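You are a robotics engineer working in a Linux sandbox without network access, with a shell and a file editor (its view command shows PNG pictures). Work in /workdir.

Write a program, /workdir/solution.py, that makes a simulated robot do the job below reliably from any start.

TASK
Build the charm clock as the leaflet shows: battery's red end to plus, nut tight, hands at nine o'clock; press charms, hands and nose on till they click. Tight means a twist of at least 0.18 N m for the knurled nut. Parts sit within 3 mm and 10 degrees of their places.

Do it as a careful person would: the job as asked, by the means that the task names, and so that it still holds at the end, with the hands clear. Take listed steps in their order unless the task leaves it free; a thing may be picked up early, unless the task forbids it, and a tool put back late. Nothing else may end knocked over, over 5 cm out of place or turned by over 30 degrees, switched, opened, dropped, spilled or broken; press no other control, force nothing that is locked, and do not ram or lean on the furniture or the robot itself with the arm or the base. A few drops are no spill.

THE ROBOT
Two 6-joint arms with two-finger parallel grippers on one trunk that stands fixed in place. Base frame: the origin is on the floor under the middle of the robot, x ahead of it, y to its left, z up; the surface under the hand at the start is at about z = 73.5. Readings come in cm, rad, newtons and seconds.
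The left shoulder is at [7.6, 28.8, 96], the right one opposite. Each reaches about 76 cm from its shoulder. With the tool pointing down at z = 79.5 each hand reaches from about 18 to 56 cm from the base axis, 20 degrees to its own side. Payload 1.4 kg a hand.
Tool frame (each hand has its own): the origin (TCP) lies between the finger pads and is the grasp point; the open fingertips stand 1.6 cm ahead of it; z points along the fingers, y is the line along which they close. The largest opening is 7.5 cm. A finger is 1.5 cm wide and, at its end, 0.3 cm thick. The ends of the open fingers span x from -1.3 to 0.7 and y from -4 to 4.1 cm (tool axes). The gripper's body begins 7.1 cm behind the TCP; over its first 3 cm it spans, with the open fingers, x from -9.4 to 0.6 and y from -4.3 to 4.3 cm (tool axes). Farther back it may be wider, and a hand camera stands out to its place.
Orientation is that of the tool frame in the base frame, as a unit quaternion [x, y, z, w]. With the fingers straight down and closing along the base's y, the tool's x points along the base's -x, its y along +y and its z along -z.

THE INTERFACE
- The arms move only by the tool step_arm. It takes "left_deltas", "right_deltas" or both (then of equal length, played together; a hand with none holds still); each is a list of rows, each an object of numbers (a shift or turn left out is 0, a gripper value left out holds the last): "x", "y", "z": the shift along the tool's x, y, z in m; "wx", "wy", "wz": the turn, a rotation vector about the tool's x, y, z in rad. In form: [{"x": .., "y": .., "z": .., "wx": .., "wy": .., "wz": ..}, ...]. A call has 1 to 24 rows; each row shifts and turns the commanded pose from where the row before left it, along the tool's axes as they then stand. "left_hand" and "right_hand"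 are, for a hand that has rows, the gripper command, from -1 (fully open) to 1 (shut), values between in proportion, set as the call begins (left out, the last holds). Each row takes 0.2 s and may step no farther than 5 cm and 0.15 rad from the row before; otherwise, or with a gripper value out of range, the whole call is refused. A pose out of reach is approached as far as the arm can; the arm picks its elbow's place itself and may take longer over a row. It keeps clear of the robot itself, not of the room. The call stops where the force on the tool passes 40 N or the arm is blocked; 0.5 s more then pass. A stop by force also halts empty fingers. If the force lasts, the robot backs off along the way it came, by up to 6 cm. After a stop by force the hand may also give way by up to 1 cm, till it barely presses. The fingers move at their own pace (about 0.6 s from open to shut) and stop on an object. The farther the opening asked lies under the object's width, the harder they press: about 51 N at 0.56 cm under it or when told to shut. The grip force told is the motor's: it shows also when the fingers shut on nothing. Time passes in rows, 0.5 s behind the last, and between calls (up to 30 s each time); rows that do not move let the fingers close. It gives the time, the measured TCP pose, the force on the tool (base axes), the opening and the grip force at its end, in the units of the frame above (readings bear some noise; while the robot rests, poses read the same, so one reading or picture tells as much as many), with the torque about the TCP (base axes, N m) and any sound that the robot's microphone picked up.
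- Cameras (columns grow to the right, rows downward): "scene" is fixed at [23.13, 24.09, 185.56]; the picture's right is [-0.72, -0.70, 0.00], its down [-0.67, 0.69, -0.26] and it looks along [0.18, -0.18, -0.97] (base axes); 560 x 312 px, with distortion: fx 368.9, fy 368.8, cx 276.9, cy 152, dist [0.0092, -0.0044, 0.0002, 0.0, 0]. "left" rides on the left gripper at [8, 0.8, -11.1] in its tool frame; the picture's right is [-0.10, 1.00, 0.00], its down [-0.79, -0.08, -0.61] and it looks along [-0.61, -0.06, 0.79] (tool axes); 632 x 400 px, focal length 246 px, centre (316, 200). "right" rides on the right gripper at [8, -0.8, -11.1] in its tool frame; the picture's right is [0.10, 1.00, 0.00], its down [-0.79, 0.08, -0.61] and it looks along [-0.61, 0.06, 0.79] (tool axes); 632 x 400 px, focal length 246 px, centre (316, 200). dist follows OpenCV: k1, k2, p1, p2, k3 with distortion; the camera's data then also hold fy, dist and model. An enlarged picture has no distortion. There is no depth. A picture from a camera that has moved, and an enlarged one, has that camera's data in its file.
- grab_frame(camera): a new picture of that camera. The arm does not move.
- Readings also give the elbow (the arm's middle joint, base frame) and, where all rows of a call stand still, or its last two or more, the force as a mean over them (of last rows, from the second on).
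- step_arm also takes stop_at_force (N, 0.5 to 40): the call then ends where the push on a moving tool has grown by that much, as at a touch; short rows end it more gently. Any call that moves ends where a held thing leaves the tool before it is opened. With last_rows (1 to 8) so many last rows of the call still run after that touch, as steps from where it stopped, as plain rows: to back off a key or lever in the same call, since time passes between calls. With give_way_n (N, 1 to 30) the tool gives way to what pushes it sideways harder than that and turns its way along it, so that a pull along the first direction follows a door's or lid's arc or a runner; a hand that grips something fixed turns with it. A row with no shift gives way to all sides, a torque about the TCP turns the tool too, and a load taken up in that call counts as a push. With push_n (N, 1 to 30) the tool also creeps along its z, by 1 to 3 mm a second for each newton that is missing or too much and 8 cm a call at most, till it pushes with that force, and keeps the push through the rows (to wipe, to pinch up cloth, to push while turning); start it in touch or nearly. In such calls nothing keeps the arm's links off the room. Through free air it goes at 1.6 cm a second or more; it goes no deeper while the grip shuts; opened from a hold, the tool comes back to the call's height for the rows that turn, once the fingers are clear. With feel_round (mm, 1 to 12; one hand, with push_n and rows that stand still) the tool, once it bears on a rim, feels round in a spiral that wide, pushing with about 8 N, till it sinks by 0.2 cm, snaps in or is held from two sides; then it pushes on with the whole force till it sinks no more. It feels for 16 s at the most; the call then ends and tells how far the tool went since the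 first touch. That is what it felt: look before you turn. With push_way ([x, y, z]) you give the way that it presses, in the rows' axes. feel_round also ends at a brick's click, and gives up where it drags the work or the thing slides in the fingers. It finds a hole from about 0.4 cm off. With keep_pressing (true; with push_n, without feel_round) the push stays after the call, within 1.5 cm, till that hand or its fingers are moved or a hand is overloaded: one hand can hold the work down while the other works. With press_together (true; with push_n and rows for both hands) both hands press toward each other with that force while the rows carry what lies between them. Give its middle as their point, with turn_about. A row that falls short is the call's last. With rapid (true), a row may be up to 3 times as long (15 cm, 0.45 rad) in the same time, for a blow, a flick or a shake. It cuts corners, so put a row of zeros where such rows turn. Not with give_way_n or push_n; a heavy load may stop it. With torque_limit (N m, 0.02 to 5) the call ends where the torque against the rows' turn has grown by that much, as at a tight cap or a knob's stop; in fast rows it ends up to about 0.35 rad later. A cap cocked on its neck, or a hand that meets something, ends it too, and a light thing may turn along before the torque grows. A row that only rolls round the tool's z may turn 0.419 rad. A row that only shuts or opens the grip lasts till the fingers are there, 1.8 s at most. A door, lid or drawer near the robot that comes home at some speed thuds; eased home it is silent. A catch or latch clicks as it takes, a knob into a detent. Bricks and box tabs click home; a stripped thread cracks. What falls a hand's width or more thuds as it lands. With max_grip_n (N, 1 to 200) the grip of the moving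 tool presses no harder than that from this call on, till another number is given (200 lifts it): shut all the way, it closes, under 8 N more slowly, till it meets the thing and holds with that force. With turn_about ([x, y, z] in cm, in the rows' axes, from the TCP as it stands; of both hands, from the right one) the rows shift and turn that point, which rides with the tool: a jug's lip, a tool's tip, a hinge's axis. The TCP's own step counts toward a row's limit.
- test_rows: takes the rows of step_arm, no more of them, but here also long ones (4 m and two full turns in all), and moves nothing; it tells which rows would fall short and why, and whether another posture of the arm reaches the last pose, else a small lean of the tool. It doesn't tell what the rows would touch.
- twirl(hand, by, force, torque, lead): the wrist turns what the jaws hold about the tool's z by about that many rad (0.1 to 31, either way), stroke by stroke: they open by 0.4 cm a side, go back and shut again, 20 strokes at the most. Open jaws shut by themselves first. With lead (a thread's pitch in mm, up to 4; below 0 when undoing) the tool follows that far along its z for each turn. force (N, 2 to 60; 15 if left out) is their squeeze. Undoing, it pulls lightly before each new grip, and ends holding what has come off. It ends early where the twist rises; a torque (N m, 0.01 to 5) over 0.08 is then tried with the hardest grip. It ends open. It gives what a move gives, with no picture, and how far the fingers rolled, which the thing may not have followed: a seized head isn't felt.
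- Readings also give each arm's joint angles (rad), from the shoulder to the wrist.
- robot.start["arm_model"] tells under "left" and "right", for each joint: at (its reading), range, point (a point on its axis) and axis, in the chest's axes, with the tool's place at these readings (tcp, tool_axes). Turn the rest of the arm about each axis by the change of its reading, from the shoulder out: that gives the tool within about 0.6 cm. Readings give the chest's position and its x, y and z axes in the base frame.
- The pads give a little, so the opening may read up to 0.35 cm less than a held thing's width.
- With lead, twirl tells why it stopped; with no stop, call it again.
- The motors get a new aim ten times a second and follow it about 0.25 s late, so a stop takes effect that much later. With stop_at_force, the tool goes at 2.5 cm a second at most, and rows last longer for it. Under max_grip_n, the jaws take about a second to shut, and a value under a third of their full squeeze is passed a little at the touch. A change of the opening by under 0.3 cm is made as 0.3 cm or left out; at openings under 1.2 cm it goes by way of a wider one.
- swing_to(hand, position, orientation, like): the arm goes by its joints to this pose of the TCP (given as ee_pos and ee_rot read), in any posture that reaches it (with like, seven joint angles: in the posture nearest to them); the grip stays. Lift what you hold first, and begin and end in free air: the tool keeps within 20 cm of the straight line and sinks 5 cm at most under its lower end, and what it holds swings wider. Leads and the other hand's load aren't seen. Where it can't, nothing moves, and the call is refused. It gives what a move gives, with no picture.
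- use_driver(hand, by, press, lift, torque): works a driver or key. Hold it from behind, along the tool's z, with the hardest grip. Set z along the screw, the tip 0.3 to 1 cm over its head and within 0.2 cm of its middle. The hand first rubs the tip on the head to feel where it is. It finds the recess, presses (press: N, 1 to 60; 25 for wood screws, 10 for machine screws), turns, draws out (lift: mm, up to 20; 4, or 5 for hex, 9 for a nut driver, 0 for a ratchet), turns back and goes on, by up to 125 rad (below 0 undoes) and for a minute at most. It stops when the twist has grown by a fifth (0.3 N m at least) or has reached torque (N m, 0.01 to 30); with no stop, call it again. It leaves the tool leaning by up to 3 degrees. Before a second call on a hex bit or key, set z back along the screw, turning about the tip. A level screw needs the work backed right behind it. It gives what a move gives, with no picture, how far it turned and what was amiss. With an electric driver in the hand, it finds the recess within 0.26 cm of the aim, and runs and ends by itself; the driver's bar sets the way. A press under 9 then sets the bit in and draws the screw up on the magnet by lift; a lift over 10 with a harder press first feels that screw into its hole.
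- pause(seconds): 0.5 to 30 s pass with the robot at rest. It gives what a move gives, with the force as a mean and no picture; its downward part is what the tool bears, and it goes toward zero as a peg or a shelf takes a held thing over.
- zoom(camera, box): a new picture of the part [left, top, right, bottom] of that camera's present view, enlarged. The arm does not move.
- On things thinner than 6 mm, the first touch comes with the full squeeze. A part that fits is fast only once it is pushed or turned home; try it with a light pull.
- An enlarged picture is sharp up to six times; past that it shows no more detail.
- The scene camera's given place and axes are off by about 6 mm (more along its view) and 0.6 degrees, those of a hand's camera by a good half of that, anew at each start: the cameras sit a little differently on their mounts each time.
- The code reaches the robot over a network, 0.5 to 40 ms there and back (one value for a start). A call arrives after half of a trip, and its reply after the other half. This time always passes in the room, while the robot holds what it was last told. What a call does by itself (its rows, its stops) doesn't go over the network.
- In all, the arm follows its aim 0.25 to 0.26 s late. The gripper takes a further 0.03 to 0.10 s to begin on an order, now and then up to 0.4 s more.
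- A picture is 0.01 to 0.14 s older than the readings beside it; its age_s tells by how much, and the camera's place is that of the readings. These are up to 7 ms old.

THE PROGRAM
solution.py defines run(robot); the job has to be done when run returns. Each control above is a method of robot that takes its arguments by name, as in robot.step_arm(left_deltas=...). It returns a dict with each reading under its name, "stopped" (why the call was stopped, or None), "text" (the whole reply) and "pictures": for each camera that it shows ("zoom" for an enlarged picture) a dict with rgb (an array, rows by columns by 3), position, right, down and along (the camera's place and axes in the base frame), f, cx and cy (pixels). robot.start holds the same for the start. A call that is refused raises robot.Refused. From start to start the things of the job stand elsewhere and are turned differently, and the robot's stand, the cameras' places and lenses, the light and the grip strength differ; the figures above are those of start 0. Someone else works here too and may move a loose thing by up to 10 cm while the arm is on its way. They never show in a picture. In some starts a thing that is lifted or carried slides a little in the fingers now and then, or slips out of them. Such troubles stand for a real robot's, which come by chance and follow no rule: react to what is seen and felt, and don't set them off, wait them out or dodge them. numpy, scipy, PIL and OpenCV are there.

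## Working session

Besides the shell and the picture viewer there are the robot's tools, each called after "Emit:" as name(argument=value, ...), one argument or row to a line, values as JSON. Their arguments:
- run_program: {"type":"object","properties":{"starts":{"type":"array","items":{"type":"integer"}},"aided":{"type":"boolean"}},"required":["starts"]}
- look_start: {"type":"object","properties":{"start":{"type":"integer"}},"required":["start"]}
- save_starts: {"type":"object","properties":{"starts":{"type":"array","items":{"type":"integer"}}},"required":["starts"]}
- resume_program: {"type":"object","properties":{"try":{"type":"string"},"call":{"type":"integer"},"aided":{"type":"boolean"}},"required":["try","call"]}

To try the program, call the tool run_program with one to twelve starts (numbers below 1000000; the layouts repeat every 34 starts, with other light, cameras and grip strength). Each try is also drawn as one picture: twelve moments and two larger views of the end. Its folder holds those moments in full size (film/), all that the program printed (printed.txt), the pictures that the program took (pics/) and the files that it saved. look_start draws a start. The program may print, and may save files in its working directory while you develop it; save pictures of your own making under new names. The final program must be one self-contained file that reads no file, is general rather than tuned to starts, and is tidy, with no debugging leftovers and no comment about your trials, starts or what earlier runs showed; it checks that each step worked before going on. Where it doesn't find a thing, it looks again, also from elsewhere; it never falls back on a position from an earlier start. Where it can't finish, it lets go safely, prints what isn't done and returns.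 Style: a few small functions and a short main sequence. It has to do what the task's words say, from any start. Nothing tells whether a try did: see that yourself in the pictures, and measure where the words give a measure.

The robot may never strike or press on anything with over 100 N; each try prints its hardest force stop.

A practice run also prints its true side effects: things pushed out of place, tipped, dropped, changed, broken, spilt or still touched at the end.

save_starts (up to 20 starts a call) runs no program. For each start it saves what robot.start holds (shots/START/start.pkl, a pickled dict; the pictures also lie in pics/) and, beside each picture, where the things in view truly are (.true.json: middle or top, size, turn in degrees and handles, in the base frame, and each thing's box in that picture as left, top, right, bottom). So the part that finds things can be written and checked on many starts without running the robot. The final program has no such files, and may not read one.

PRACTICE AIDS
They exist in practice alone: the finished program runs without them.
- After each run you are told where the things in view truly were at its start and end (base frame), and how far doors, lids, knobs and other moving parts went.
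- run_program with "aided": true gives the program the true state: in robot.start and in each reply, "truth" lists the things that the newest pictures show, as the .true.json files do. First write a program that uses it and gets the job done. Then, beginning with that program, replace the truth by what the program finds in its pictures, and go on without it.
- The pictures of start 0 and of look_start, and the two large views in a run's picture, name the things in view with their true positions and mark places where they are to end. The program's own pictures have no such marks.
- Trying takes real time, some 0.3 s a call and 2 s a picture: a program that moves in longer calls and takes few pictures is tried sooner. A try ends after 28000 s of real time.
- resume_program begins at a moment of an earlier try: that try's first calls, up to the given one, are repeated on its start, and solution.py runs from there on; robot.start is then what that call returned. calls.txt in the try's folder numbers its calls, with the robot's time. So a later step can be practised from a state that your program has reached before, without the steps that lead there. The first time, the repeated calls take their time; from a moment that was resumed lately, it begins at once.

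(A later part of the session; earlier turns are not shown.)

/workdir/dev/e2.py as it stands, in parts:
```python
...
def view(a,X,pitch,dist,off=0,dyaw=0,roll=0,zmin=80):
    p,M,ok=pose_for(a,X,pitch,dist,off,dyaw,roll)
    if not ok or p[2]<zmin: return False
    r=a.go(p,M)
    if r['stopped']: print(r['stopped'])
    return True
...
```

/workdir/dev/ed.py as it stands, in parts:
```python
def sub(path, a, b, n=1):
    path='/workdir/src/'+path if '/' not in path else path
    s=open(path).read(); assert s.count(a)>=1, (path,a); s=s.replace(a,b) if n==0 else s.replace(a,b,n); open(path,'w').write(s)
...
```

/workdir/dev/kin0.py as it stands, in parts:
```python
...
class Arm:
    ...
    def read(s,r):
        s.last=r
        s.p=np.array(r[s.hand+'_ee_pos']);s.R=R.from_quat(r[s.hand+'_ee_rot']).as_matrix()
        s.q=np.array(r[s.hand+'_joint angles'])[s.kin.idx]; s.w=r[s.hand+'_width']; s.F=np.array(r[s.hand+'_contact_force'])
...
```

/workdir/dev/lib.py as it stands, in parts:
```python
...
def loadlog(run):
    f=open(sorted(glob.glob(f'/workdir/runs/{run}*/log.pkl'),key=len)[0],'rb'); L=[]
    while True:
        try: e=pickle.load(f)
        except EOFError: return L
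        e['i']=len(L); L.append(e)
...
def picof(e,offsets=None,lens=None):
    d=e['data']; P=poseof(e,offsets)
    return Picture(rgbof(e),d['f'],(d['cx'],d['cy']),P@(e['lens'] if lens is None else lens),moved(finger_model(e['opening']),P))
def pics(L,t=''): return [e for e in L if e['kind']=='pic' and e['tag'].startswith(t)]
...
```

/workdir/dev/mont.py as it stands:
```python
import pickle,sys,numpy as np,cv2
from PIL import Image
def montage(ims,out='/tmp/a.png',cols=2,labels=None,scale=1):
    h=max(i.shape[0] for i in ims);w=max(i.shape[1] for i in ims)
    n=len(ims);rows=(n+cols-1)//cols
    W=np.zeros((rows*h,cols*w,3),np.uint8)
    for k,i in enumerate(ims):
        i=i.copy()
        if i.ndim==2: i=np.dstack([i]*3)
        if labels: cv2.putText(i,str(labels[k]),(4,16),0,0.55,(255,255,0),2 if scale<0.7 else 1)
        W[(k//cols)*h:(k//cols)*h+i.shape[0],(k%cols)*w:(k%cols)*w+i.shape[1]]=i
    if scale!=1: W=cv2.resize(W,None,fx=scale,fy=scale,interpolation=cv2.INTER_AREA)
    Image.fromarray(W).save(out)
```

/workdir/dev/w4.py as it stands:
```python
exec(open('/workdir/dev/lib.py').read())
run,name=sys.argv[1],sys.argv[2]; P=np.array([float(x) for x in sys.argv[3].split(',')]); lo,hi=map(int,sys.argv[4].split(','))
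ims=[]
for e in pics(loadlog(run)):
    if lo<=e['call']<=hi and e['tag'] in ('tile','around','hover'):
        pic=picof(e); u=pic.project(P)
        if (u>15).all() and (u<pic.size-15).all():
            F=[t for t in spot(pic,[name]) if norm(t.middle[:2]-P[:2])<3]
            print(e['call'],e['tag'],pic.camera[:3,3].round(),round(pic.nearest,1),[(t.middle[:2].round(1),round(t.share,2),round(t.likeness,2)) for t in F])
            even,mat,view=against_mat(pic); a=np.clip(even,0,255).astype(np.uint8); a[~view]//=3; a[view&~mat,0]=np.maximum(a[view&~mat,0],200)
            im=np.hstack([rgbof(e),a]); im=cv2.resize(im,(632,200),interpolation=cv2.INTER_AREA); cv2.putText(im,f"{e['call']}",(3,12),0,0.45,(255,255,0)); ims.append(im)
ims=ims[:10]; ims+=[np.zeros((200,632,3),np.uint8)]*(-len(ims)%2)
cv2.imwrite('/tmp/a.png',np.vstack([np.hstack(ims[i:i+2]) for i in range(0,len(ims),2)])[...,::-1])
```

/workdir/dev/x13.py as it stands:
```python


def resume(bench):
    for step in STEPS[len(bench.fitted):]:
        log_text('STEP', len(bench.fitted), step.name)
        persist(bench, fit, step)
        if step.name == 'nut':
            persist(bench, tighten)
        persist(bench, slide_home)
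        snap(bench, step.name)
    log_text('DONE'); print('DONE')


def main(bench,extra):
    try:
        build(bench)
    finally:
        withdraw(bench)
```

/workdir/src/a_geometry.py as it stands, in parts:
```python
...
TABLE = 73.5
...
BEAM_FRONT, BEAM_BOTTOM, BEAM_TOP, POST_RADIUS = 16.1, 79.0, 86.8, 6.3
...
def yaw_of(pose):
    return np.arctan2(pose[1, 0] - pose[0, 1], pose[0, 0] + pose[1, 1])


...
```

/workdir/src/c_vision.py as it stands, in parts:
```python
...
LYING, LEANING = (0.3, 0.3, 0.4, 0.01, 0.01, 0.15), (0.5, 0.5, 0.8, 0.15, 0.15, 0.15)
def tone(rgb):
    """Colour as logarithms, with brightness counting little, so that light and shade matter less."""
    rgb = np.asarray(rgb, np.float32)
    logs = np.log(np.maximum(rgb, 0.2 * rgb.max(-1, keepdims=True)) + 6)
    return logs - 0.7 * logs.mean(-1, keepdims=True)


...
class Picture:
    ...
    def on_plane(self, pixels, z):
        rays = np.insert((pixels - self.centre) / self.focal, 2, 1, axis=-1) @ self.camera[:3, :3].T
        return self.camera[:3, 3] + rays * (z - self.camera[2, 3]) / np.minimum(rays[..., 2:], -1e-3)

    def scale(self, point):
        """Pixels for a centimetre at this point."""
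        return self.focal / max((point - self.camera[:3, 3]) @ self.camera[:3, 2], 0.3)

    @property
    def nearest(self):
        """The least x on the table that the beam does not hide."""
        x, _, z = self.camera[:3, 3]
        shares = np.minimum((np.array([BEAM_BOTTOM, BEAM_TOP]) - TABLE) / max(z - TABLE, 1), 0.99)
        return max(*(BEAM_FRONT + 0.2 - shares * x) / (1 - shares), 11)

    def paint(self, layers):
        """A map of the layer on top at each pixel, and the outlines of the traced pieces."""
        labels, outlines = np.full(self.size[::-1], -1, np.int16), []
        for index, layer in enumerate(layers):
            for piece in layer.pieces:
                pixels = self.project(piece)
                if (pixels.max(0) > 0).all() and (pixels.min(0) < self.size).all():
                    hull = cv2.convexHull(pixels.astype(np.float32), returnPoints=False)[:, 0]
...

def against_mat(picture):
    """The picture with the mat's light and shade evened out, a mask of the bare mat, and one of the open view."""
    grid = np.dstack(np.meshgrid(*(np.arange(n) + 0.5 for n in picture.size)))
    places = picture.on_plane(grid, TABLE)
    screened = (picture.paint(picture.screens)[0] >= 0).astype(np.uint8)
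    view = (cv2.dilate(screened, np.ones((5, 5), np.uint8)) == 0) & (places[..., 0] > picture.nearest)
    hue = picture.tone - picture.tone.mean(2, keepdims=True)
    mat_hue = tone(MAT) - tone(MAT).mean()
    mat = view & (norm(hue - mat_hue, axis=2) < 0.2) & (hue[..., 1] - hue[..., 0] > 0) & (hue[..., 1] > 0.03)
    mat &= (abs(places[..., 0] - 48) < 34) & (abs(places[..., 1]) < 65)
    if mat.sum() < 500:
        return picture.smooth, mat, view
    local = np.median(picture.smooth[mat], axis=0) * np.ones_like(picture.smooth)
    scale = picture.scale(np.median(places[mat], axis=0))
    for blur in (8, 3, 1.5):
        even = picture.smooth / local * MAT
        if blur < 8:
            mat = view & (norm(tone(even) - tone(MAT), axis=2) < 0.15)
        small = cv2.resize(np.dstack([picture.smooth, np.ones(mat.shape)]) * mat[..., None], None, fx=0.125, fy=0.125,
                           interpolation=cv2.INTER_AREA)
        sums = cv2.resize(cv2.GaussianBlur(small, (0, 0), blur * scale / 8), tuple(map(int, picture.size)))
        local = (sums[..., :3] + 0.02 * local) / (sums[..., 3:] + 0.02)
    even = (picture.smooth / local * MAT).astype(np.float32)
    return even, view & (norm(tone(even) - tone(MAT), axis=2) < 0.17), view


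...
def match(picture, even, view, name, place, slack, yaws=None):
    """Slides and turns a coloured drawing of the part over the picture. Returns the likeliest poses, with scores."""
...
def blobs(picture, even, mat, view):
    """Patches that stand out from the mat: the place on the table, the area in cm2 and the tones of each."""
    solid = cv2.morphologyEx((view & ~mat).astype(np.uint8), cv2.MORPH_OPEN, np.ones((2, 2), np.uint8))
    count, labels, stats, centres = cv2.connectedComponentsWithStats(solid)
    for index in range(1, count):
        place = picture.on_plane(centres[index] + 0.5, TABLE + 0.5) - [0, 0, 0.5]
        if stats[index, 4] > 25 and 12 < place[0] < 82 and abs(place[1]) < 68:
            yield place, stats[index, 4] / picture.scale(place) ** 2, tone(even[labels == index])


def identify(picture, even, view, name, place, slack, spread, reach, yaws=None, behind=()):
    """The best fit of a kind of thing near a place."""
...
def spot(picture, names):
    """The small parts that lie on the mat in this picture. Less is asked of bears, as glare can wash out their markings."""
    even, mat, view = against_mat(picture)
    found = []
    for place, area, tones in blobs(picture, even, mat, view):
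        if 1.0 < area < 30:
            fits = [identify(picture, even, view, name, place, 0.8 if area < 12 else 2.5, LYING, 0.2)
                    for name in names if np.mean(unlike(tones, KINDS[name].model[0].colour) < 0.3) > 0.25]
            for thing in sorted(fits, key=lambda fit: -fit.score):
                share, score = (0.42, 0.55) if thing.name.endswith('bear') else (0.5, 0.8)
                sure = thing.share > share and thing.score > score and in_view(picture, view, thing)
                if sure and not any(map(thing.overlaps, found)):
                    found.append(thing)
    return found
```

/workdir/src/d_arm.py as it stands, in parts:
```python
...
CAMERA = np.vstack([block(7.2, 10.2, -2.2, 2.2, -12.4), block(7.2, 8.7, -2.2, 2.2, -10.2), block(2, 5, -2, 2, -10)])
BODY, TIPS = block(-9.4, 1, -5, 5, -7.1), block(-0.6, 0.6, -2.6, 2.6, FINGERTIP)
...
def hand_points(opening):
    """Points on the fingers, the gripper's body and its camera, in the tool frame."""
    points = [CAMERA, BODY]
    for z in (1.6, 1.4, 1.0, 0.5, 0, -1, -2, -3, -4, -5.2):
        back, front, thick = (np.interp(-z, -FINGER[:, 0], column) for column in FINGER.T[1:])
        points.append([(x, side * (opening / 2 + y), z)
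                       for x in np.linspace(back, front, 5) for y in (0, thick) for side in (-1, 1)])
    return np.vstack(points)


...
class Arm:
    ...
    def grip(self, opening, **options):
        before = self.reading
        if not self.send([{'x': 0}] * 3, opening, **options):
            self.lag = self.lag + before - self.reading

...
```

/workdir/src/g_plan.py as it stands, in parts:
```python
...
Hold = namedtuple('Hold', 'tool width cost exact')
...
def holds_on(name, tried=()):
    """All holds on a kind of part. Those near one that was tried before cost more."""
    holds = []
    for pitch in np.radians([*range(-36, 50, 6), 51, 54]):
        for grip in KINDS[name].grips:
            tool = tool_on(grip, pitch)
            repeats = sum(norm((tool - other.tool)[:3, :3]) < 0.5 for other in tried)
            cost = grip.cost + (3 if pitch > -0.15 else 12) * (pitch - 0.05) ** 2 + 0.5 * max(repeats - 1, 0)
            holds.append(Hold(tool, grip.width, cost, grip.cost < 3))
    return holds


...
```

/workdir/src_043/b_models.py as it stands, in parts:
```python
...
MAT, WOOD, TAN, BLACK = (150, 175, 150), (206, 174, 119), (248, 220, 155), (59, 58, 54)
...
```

```bash
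cd /workdir; cat > dev/w5.py <<'E'
exec(open('/workdir/dev/lib.py').read())
for run in sys.argv[1:]:
    n=0
    for e in pics(loadlog(run)):
        if e['tag'] not in('tile','around','hover'): continue
        pic=picof(e)
        grid=np.dstack(np.meshgrid(*(np.arange(n)+0.5 for n in pic.size))); P=pic.on_plane(grid,TABLE)
        scr=pic.paint(pic.screens)[0]>=0
        ok=~scr&(P[...,0]>pic.nearest)&(abs(P[...,1])<22)
        if (ok&(P[...,0]<16)).sum()<800 or (ok&(abs(P[...,0]-23)<1)).sum()<500: continue
        ref=np.median(pic.smooth[ok&(abs(P[...,0]-23)<1)],0)
        print(run,e['call'],ref.round(),' '.join(f"{x}:{'/'.join(str(int(100*v)) for v in np.median(pic.smooth[m],0)/ref)}" for x in (13,15,16,17,18,19,20,21) for m in [ok&(abs(P[...,0]-x)<0.3)] if m.sum()>30))
        n+=1
        if n>=1: break
E
ls runs | grep -E '^04[0-5]' | tr '\n' ' '; python dev/w5.py $(ls runs | grep -E '^04[025]_') 2>&1 | head -50
```

```text
040_start17 040_start42 040_start69 040_start71 040_start73 040_start74 040_start75 040_start78 040_start81 040_start82 040_start83 040_start9 041_start39 042_start102 042_start103 042_start104 042_start105 042_start106 042_start107 042_start108 042_start112 042_start84 042_start85 042_start86 042_start87 043_start20 043_start21 043_start22 043_start23 043_start24 043_start25 043_start26 044_start84 045_start84 040_start17 40 [146. 168. 144.] 15:77/60/58 16:72/56/55 17:58/57/56 18:76/76/76 19:91/91/91 20:96/96/96 21:97/98/98
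040_start42 37 [148. 172. 145.] 15:28/26/22 16:30/28/24 17:49/47/45 18:73/73/72 19:89/89/89 20:94/94/94 21:96/96/96
040_start69 40 [129. 150. 125.] 15:65/49/49 16:65/64/60 17:77/76/74 18:89/88/88 19:97/97/97 20:99/99/98 21:99/99/99
040_start71 37 [166. 192. 164.] 15:66/65/63 16:66/65/63 17:75/75/74 18:87/87/87 19:95/95/95 20:97/98/98 21:98/98/98
040_start73 41 [138. 166. 151.] 15:77/60/61 16:38/38/36 17:66/66/66 18:83/84/83 19:93/94/94 20:96/96/96 21:97/98/98
040_start74 38 [152. 166. 146.] 15:67/70/73 16:66/69/72 17:74/76/77 18:85/87/87 19:94/95/95 20:97/97/97 21:98/98/98
040_start75 37 [130. 151. 127.] 15:21/20/17 16:23/21/18 17:49/49/48 18:74/74/73 19:90/90/90 20:97/97/97 21:98/98/98
040_start78 38 [184. 212. 174.] 15:89/89/89 16:89/89/88 17:91/90/90 18:95/94/94 19:98/97/97 20:99/98/99 21:99/99/99
040_start81 39 [174. 182. 143.] 15:55/43/44 16:82/82/80 17:91/91/89 18:95/95/94 19:99/100/99 20:100/101/101 21:100/100/100
040_start82 37 [125. 143. 120.] 15:30/28/25 16:32/30/27 17:57/56/55 18:78/78/78 19:91/91/91 20:94/95/95 21:96/97/96
040_start83 37 [130. 140. 118.] 15:37/36/34 16:36/36/33 17:60/60/59 18:79/79/79 19:92/92/92 20:98/98/98 21:98/98/98
040_start9 39 [151. 181. 163.] 15:67/52/50 16:32/31/28 17:64/64/63 18:82/82/82 19:93/93/93 20:96/96/96 21:97/98/98
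042_start102 41 [128. 137. 109.] 16:28/27/25 17:61/61/60 18:82/82/81 19:92/92/91 20:95/95/95 21:97/97/97
042_start103 37 [159. 181. 153.] 15:68/52/53 16:49/49/46 17:73/73/71 18:84/84/83 19:90/90/90 20:92/93/93 21:95/96/96
042_start104 39 [157. 180. 152.] 15:80/84/88 16:74/78/80 17:80/83/84 18:90/92/93 19:96/97/98 20:98/99/99 21:98/99/99
042_start105 40 [141. 156. 125.] 15:32/29/26 16:38/36/33 17:61/60/59 18:80/79/79 19:91/91/91 20:95/95/95 21:96/96/96
042_start106 37 [154. 175. 148.] 15:72/73/73 16:70/72/72 17:76/77/77 18:86/87/87 19:93/94/94 20:97/97/97 21:97/98/98
042_start107 36 [169. 184. 146.] 15:66/52/52 16:82/85/87 17:87/90/91 18:94/96/97 19:98/99/100 20:99/100/100 21:99/100/100
042_start108 39 [154. 170. 142.] 15:40/35/30 16:44/39/33 17:64/61/59 18:81/80/79 19:91/91/91 20:93/94/94 21:95/96/98
042_start112 42 [161. 181. 148.] 15:38/40/43 16:40/42/44 17:59/61/62 18:78/79/80 19:91/92/92 20:97/97/98 21:98/98/98
042_start84 37 [141. 163. 146.] 15:24/22/19 16:27/25/22 17:59/59/58 18:78/78/77 19:91/91/91 20:96/97/96 21:96/97/96
042_start85 36 [143. 168. 147.] 15:78/60/60 16:77/61/61 17:85/88/90 18:93/94/96 19:101/102/103 20:103/103/104 21:102/102/103
042_start86 40 [175. 190. 157.] 15:91/91/91 16:86/87/86 17:89/90/88 18:95/96/95 19:99/99/99 20:100/101/100 21:100/100/100
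042_start87 38 [123. 142. 119.] 15:35/31/26 16:41/37/32 17:64/62/61 18:81/81/80 19:93/93/93 20:96/96/97 21:97/97/97
045_start84 109 [179. 203. 183.] 15:26/25/22 16:27/26/22 17:53/53/50 18:76/76/74 19:89/89/89 20:95/95/95 21:97/97/97
```

```bash
cd /workdir; cp -r src src_045; cat > /tmp/e.py <<'E'
import sys; sys.path.insert(0,'/workdir/dev')
from ed import *
sub('c_vision.py','''def against_mat(picture):
    """The picture with the mat's light and shade evened out, a mask of the bare mat, and one of the open view."""
    grid = np.dstack(np.meshgrid(*(np.arange(n) + 0.5 for n in picture.size)))
    places = picture.on_plane(grid, TABLE)
''','''def beam_shade(picture, x, mat):
    """For each pixel: the share of the light that the beam leaves there, judged from the mat strip by strip."""
    near = mat & (x < BEAM_FRONT + 6)
    strips = np.round(x[near] * 5).astype(int)
    filled = np.flatnonzero(np.bincount(strips) > 40)
    if len(filled) < 2:
        return 1.0
    levels = np.array(ndimage.median(picture.smooth[near, 1], strips, filled))
    return np.interp(x * 5, filled, np.clip(levels / levels[-5:].max(), 0.2, 1))[..., None]


def against_mat(picture):
    """The picture with the mat's light and shade evened out, a mask of the bare mat, and one of the open view."""
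    places = picture.places
''')
sub('c_vision.py','''    local = np.median(picture.smooth[mat], axis=0) * np.ones_like(picture.smooth)
''','''    lit = picture.smooth / beam_shade(picture, places[..., 0], mat)
    local = np.median(lit[mat], axis=0) * np.ones_like(lit)
''')
sub('c_vision.py','''        even = picture.smooth / local * MAT
        if blur < 8:
            mat = view & (norm(tone(even) - tone(MAT), axis=2) < 0.15)
        small = cv2.resize(np.dstack([picture.smooth, np.ones(mat.shape)]) * mat[..., None], None, fx=0.125, fy=0.125,
''','''        if blur < 8:
            mat = view & (norm(tone(lit / local * MAT) - tone(MAT), axis=2) < 0.15)
        small = cv2.resize(np.dstack([lit, np.ones(mat.shape)]) * mat[..., None], None, fx=0.125, fy=0.125,
''')
sub('c_vision.py','''    even = (picture.smooth / local * MAT).astype(np.float32)''','''    even = (lit / local * MAT).astype(np.float32)''')
sub('c_vision.py','''    @property
    def nearest(self):''','''    @property
    def places(self):
        """The place on the table for each pixel."""
        return self.on_plane(np.dstack(np.meshgrid(*(np.arange(n) + 0.5 for n in self.size))), TABLE)

    @property
    def nearest(self):''')
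sub('c_vision.py','''    """Patches that stand out from the mat: the place on the table, the area in cm2 and the tones of each."""
    solid = cv2.morphologyEx((view & ~mat).astype(np.uint8), cv2.MORPH_OPEN, np.ones((2, 2), np.uint8))
''','''    """Patches that stand out from the mat, clear of its near edge: the place, the area in cm2 and the tones of each."""
    solid = view & ~mat & (picture.places[..., 0] > BEAM_FRONT + 0.7)
    solid = cv2.morphologyEx(solid.astype(np.uint8), cv2.MORPH_OPEN, np.ones((2, 2), np.uint8))
''')
sub('c_vision.py','''if stats[index, 4] > 25 and 12 < place[0] < 82 and''','''if stats[index, 4] > 25 and place[0] < 82 and''')
sub('c_vision.py','''            fits = [identify(picture, even, view, name, place, 0.8 if area < 12 else 2.5, LYING, 0.2)
''','''            slack = 0.8 if area < 12 and place[0] > BEAM_FRONT + 3.5 else 2.5
            fits = [identify(picture, even, view, name, place, slack, LYING, 0.2)
''')
E
python /tmp/e.py; python dev/w4.py 045_start84 'red bear' 16.5,-3.7,74 181,295; cp /tmp/a.png /tmp/b.png; python dev/w4.py 045_start84 'hour hand' 18.2,0,74 470,700
```

```text
200 tile [ 25.  25. 109.] 14.6 [(array([16.4, -3.7]), 0.95, 0.45)]
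214 tile [ 22. -18. 109.] 15.2 []
215 tile [ 22. -18. 109.] 15.2 []
238 tile [ 22.  17. 109.] 15.2 []
239 tile [ 22.  17. 109.] 15.2 []
292 around [ 36. -27.  97.] 11 [(array([16.3, -4.2]), 0.97, 0.4)]
294 around [ 34. -24. 100.] 11.7 [(array([16.2, -4.1]), 0.92, 0.39)]
295 around [ 34. -24. 100.] 11.7 [(array([16.1, -4.1]), 0.62, 0.33)]
531 tile [ 26. -27. 109.] 14.4 [(array([16.7, -0.8]), 0.89, 0.48)]
550 tile [ 26. -28. 109.] 14.4 [(array([16.7, -0.9]), 0.92, 0.49)]
569 tile [ 26. -23. 108.] 14.6 [(array([16.7, -0.8]), 0.94, 0.28)]
572 hover [21. -1. 93.] 14.4 []
573 hover [21. -1. 93.] 14.4 []
575 around [33. 21. 96.] 11.0 [(array([16.4, -0.4]), 1.0, 0.51)]
577 around [ 31.  14. 103.] 12.9 [(array([16.3, -0.4]), 0.95, 0.44)]
587 tile [ 27. -28. 109.] 14.4 [(array([16.7, -0.8]), 0.94, 0.42)]
598 tile [ 26.  26. 109.] 14.5 [(array([16.7,  0.2]), 0.62, 0.26)]
602 hover [21.  1. 92.] 14.5 []
603 hover [21.  1. 92.] 14.5 []
605 around [33. 22. 97.] 11.1 [(array([16.5, -0.5]), 0.99, 0.49)]
607 around [ 31.  15. 103.] 12.9 [(array([16.3, -0.4]), 1.0, 0.44)]
617 tile [ 26. -24. 109.] 14.5 [(array([16.7, -0.8]), 0.93, 0.47)]
```

View /tmp/b.png

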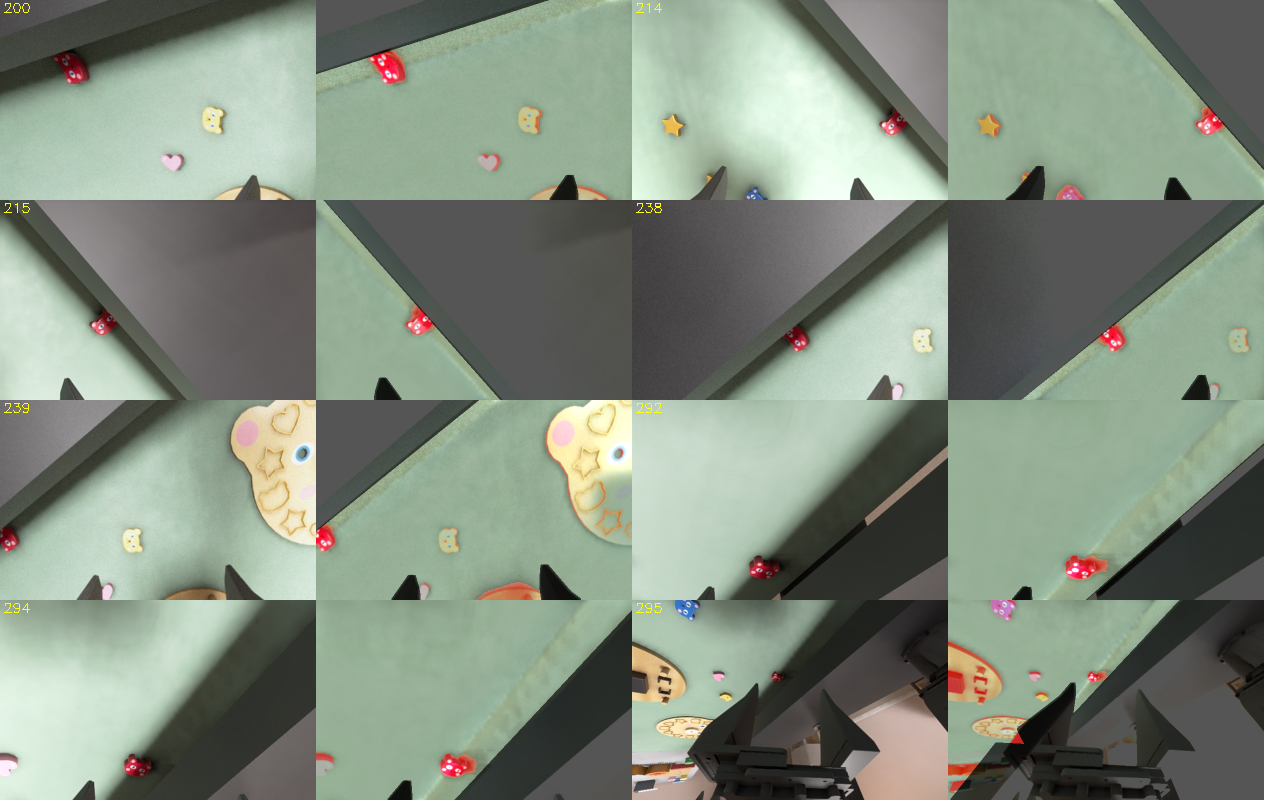

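View /tmp/a.png

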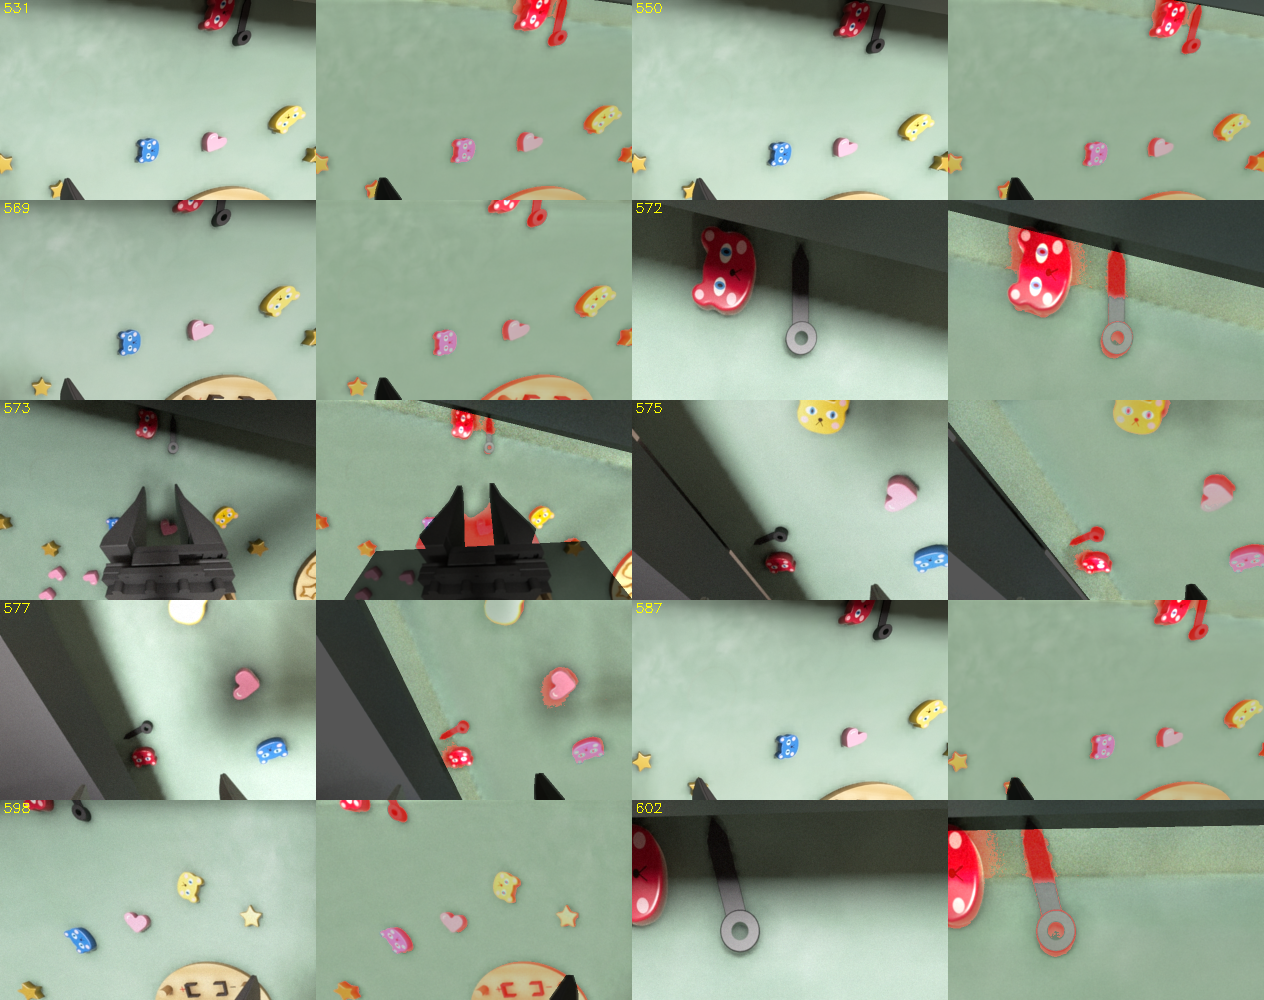

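```bash
cd /workdir; grep -n "hover hour" runs/045_start84/text.txt | head; cat > dev/w6.py <<'E'
exec(open('/workdir/dev/lib.py').read())
L=loadlog('045_start84')
for c,g in ((572,(16.7,-0.8)),(602,(16.7,0.2))):
    e=[e for e in pics(L) if e['call']==c][0]; pic=picof(e)
    even,_,view=against_mat(pic)
    m=identify(pic,even,view,'hour hand',np.r_[g,TABLE],2,LYING,0.25)
    print(c,m.middle,np.degrees(yaw_of(m.pose)),m.share,m.likeness,[t for t in e['truth'] or [] if 'hour' in t['name']])
    for t in match(pic,even,view,'hour hand',np.r_[g,TABLE],2): print('  ',t.middle,np.degrees(yaw_of(t.pose)),t.likeness)
E
python dev/w6.py
```

```text
121:[490] hover hour hand 0.82 0.53 0.83 [ 0.01  0.01 -0.06] 0.8 z -0.11
128:[508] hover hour hand 0.99 0.21 0.99 [-0.07  0.04  0.23] -2.73 z 0.23
135:[537] hover hour hand 0.07 0.11 0.06 [ 0.12 -0.09 -0.02] 0.78 z 0.01
137:[556] hover hour hand 0.03 0.15 0.07 [ 0.49 -1.03  0.07] -40.55 z 0.0
139:[572] hover hour hand 0.05 0.31 0.06 [-1.66  1.76 -0.03] -100.57 z -0.05
141:[602] hover hour hand 0.12 0.28 0.28 [-0.12 -0.33 -0.05] -1.07 z -0.15
572 [16.43 -0.37 73.87] 104.85761410777624 0.7591840028762817 0.1271190494298935 [{'name': 'hour hand', 'centre': [16.7, 0.0, 73.9], 'size': [4.9, 1.5, 0.8], 'yaw': 14.0, 'tilt': 0, 'foot_top_z': [73.5, 74.3]}]
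   [14.84 -0.86 73.9 ] -69.99999999999999 0.15810444951057434
   [16.49 -0.43 73.9 ] 100.0 0.11463601142168045
602 [16.49 -0.35 73.86] 104.86960521569434 0.7653923034667969 0.14411558210849762 [{'name': 'hour hand', 'centre': [16.7, 0.0, 73.9], 'size': [4.9, 1.5, 0.8], 'yaw': 14.0, 'tilt': 0, 'foot_top_z': [73.5, 74.3]}]
   [14.86 -0.86 73.9 ] -69.99999999999999 0.15608447790145874
   [16.57 -0.35 73.9 ] 100.0 0.11426582932472229
```

```bash
cd /workdir; timeout 500 python dev/w3.py 040_start71 042_start104 040_start17 042_start85 2>&1 | head -40
```

```text
040_start71 27
042_start104 22
040_start17 5
042_start85 3
```

```bash
cd /workdir; cat > /tmp/e.py <<'E'
import sys; sys.path.insert(0,'/workdir/dev')
from ed import *
sub('g_plan.py','holds.append(Hold(tool, grip.width, cost, grip.cost < 3))','holds.append(Hold(tool, grip.width, cost, grip.cost < 3 and pitch > -0.35))')
sub('d_arm.py','points = [CAMERA, BODY]','points = [CAMERA, BODY, BODY * [1, 1 / 3, 1]]')
E
python /tmp/e.py; diff -r src_043 src | head -220; dev/mk.sh dev/x13.py
```

```text
diff -r src_043/a_geometry.py src/a_geometry.py
17c17,18
< BEAM_FRONT, BEAM_TOP, POST_RADIUS = 16.1, 86.8, 6.3
---
> # The beam that carries the arms overhangs the table.
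> BEAM_FRONT, BEAM_BOTTOM, BEAM_TOP, POST_RADIUS = 16.1, 79.0, 86.8, 6.3
diff -r src_043/c_vision.py src/c_vision.py
49a50,61
>     @property
>     def places(self):
>         """The place on the table for each pixel."""
>         return self.on_plane(np.dstack(np.meshgrid(*(np.arange(n) + 0.5 for n in self.size))), TABLE)
> 
>     @property
>     def nearest(self):
>         """The least x on the table that the beam does not hide."""
>         x, _, z = self.camera[:3, 3]
>         shares = np.minimum((np.array([BEAM_BOTTOM, BEAM_TOP]) - TABLE) / max(z - TABLE, 1), 0.99)
>         return max(*(BEAM_FRONT + 0.2 - shares * x) / (1 - shares), 11)
> 
86c98
<     inside = ((pixels > 4) & (pixels < picture.size - 4)).all(1)
---
>     inside = ((pixels > 4) & (pixels < picture.size - 4)).all(1) & (rows[:, 0] > picture.nearest)
147a160,170
> def beam_shade(picture, x, mat):
>     """For each pixel: the share of the light that the beam leaves there, judged from the mat strip by strip."""
>     near = mat & (x < BEAM_FRONT + 6)
>     strips = np.round(x[near] * 5).astype(int)
>     filled = np.flatnonzero(np.bincount(strips) > 40)
>     if len(filled) < 2:
>         return 1.0
>     levels = np.array(ndimage.median(picture.smooth[near, 1], strips, filled))
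>     return np.interp(x * 5, filled, np.clip(levels / levels[-5:].max(), 0.2, 1))[..., None]
> 
> 
150,151c173
<     grid = np.dstack(np.meshgrid(*(np.arange(n) + 0.5 for n in picture.size)))
<     places = picture.on_plane(grid, TABLE)
---
>     places = picture.places
153c175
<     view = (cv2.dilate(screened, np.ones((5, 5), np.uint8)) == 0) & (places[..., 0] > BEAM_FRONT - 1)
---
>     view = (cv2.dilate(screened, np.ones((5, 5), np.uint8)) == 0) & (places[..., 0] > picture.nearest)
160c182,183
<     local = np.median(picture.smooth[mat], axis=0) * np.ones_like(picture.smooth)
---
>     lit = picture.smooth / beam_shade(picture, places[..., 0], mat)
>     local = np.median(lit[mat], axis=0) * np.ones_like(lit)
163d185
<         even = picture.smooth / local * MAT
165,166c187,188
<             mat = view & (norm(tone(even) - tone(MAT), axis=2) < 0.15)
<         small = cv2.resize(np.dstack([picture.smooth, np.ones(mat.shape)]) * mat[..., None], None, fx=0.125, fy=0.125,
---
>             mat = view & (norm(tone(lit / local * MAT) - tone(MAT), axis=2) < 0.15)
>         small = cv2.resize(np.dstack([lit, np.ones(mat.shape)]) * mat[..., None], None, fx=0.125, fy=0.125,
170c192
<     even = (picture.smooth / local * MAT).astype(np.float32)
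---
>     even = (lit / local * MAT).astype(np.float32)
238,239c260,262
<     """Patches that stand out from the mat: the place on the table, the area in cm2 and the tones of each."""
<     solid = cv2.morphologyEx((view & ~mat).astype(np.uint8), cv2.MORPH_OPEN, np.ones((2, 2), np.uint8))
---
>     """Patches that stand out from the mat, clear of its near edge: the place, the area in cm2 and the tones of each."""
>     solid = view & ~mat & (picture.places[..., 0] > BEAM_FRONT + 0.7)
>     solid = cv2.morphologyEx(solid.astype(np.uint8), cv2.MORPH_OPEN, np.ones((2, 2), np.uint8))
243c266
<         if stats[index, 4] > 25 and 12 < place[0] < 82 and abs(place[1]) < 68:
---
>         if stats[index, 4] > 25 and place[0] < 82 and abs(place[1]) < 68:
271c294,295
<             fits = [identify(picture, even, view, name, place, 0.8 if area < 12 else 2.5, LYING, 0.2)
---
>             slack = 0.8 if area < 12 and place[0] > BEAM_FRONT + 3.5 else 2.5
>             fits = [identify(picture, even, view, name, place, slack, LYING, 0.2)
diff -r src_043/d_arm.py src/d_arm.py
13c13
< # The camera, the gripper's body and the fingertips, in the tool frame.
---
> # The camera, the gripper's body and the fingertips, in the tool frame, and the outline of them all.
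15a16
> OUTLINE = np.vstack([CAMERA, *np.linspace(TIPS, BODY, 9)])
46c47
<     points = [CAMERA, BODY]
---
>     points = [CAMERA, BODY, BODY * [1, 1 / 3, 1]]
55,57c56,66
<     """How far the hand stays from the beam that carries the arms, and from their posts."""
<     x, y, z = np.moveaxis(carry(poses, np.vstack([CAMERA, BODY, TIPS, (BODY + TIPS) / 2])), -1, 0)
<     return np.minimum(np.maximum(x - BEAM_FRONT, z - BEAM_TOP), np.hypot(x - 6, abs(y) - 30) - POST_RADIUS).min(-1)
---
>     """How far the hand stays from the beam and from the arms' posts. Under the beam it needs room to rise a little."""
>     x, y, z = np.moveaxis(carry(poses, OUTLINE), -1, 0)
>     beam = np.maximum.reduce([x - BEAM_FRONT, z - BEAM_TOP, BEAM_BOTTOM - 0.7 - z])
>     return np.minimum(beam, np.hypot(x - 6, abs(y) - 30) - POST_RADIUS).min(-1)
> 
> 
> def above(poses, height=HOVER):
>     """The pose(s) raised, and near the beam also drawn away from it, so that the hand is free and its camera can see."""
>     poses = shift(z=height) @ poses
>     poses[..., 0, 3] += 1.5 * np.maximum(BEAM_FRONT + 6 - poses[..., 0, 3], 0)
>     return poses
113c122
<         return np.minimum(room, 0.1 * np.minimum(clearance(poses) + 1, clearance(forward(SHOULDERS[self.side], reading))))
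---
>         return np.minimum(room, 0.1 * (0.2 + np.minimum(clearance(poses), clearance(forward(SHOULDERS[self.side], reading)))))
186c195
<         self.move(shift(z=height) @ self.pose, least=2, rest=2)
---
>         self.move(above(self.pose, height), least=2, rest=2)
diff -r src_043/f_bench.py src/f_bench.py
76a77
>         self.use(arm)
117c118
<         """The loose things of a name. If none is known, the arms search the table."""
---
>         """The loose things of a name. If none is known, the arms search the table, the clock and under the beam."""
125a127,129
>         for y in (30, 10, -10, -30):
>             if not self.known(name):
>                 self.look_around(self.arms[y < 0], np.array([BEAM_FRONT, y, TABLE]), name)
diff -r src_043/g_plan.py src/g_plan.py
20c20
<     for pitch in np.radians([*range(-30, 50, 6), 51, 54]):
---
>     for pitch in np.radians([*range(-36, 50, 6), 51, 54]):
25c25
<             holds.append(Hold(tool, grip.width, cost, grip.cost < 3))
---
>             holds.append(Hold(tool, grip.width, cost, grip.cost < 3 and pitch > -0.35))
31c31
<     near, camera = carry(tools, [[1.3, -1, 1], [1.3, 1, 1]]), carry(tools, [arm.lens[:3, 3]]) + [0, 0, HOVER]
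---
>     near, camera = carry(tools, [[1.3, -1, 1], [1.3, 1, 1]]), carry(above(tools), [arm.lens[:3, 3]])
41c41
<     margin = np.minimum(arm.margin(tools), arm.margin(shift(z=HOVER) @ tools))
---
>     margin = np.minimum(arm.margin(tools), arm.margin(above(tools)))
diff -r src_043/h_handle.py src/h_handle.py
117c117
<     arm.travel(shift(z=HOVER) @ thing.pose @ hold.tool, opening=min(hold.width + 2, WIDE_OPEN))
---
>     arm.travel(above(thing.pose @ hold.tool), opening=min(hold.width + 2, WIDE_OPEN))
147c147
<     arm.travel(shift(z=HOVER) @ bench.base.pose @ seat @ hold.tool, opening=hold.width + 0.8)
---
>     arm.travel(above(bench.base.pose @ seat @ hold.tool), opening=hold.width + 0.8)
163c163
<     """Slides the clock away from a thing that it hems in, or else from under one of the dial's ears, and looks there."""
---
>     """Slides the clock away from a thing that it hems in, or else from under each of the dial's ears, and looks there."""
165d164
<     hidden = things[0].middle if things else home + [8, np.copysign(8, bench.base.pose[1, 3] - home[1]), 0]
170,172c169,174
<     if norm(hidden - home) < 18:
<         way = max(prism(oval(10, count=12), 0)[3:10], key=merit)
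<         bench.look_around(slide_clock(bench, shift(*way) @ bench.home), hidden, name)
---
>     for hidden in [thing.middle for thing in things] or home + [[8, 8, 0], [8, -8, 0]]:
>         if norm(hidden - home) < 18 and not bench.known(name):
>             way = max(prism(oval(10, count=12), 0)[3:10], key=merit)
>             bench.look_around(slide_clock(bench, shift(*way) @ bench.home), hidden, name)
>     if not bench.known(name):
>         slide_home(bench)
218a221
>             arm.follow(arm.line(above(arm.pose, 2)), least=2)
```

```bash
cd /workdir; cat runs/04[02]_*/text.txt | grep route | grep -o 'final pitch [-0-9.]*' | sort | uniq -c | sort -k4 -n | head -20; cat runs/04[02]_*/text.txt | grep route | grep -v final | grep -o 'pitch [-0-9.]*' | sort | uniq -c | sort -k3 -n | head -8
```

```text
      3 final pitch -24.0
     22 final pitch -6.0
    177 final pitch 0.0
     61 final pitch 6.0
     44 final pitch 12.0
     70 final pitch 18.0
     69 final pitch 24.0
     37 final pitch 30.0
      3 final pitch 36.0
      3 pitch -18.0
     13 pitch -6.0
     54 pitch 0.0
      3 pitch 6.0
      3 pitch 12.0
      7 pitch 18.0
     13 pitch 24.0
     15 pitch 30.0
```

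```bash
cd /workdir; sed -i 's/pitch > -0.35/pitch > -0.45/' src/g_plan.py; dev/mk.sh dev/x13.py; cat dev/sum.sh
```

```text
#!/bin/bash
# sum.sh runprefix
cd /workdir/runs
for r in $(ls -d $1_start* | sort -V); do echo -n "== $r: "; grep -E "TROUBLE|STEP|>>|DONE|Error" $r/text.txt | grep -v -E "torque grew|shut on nothing" | sed -E 's/stopped in row [0-9]+ \((l|r)[a-z]+ hand\)://; s/; the commanded.*//; s/\(the readings.*//; s/ +/ /g' | grep -v "met something" | awk '/STEP/{printf "%s%s ",$1,substr($4,1,3); next}{printf "{%s} ",substr($0,1,60)}'; echo; done
```

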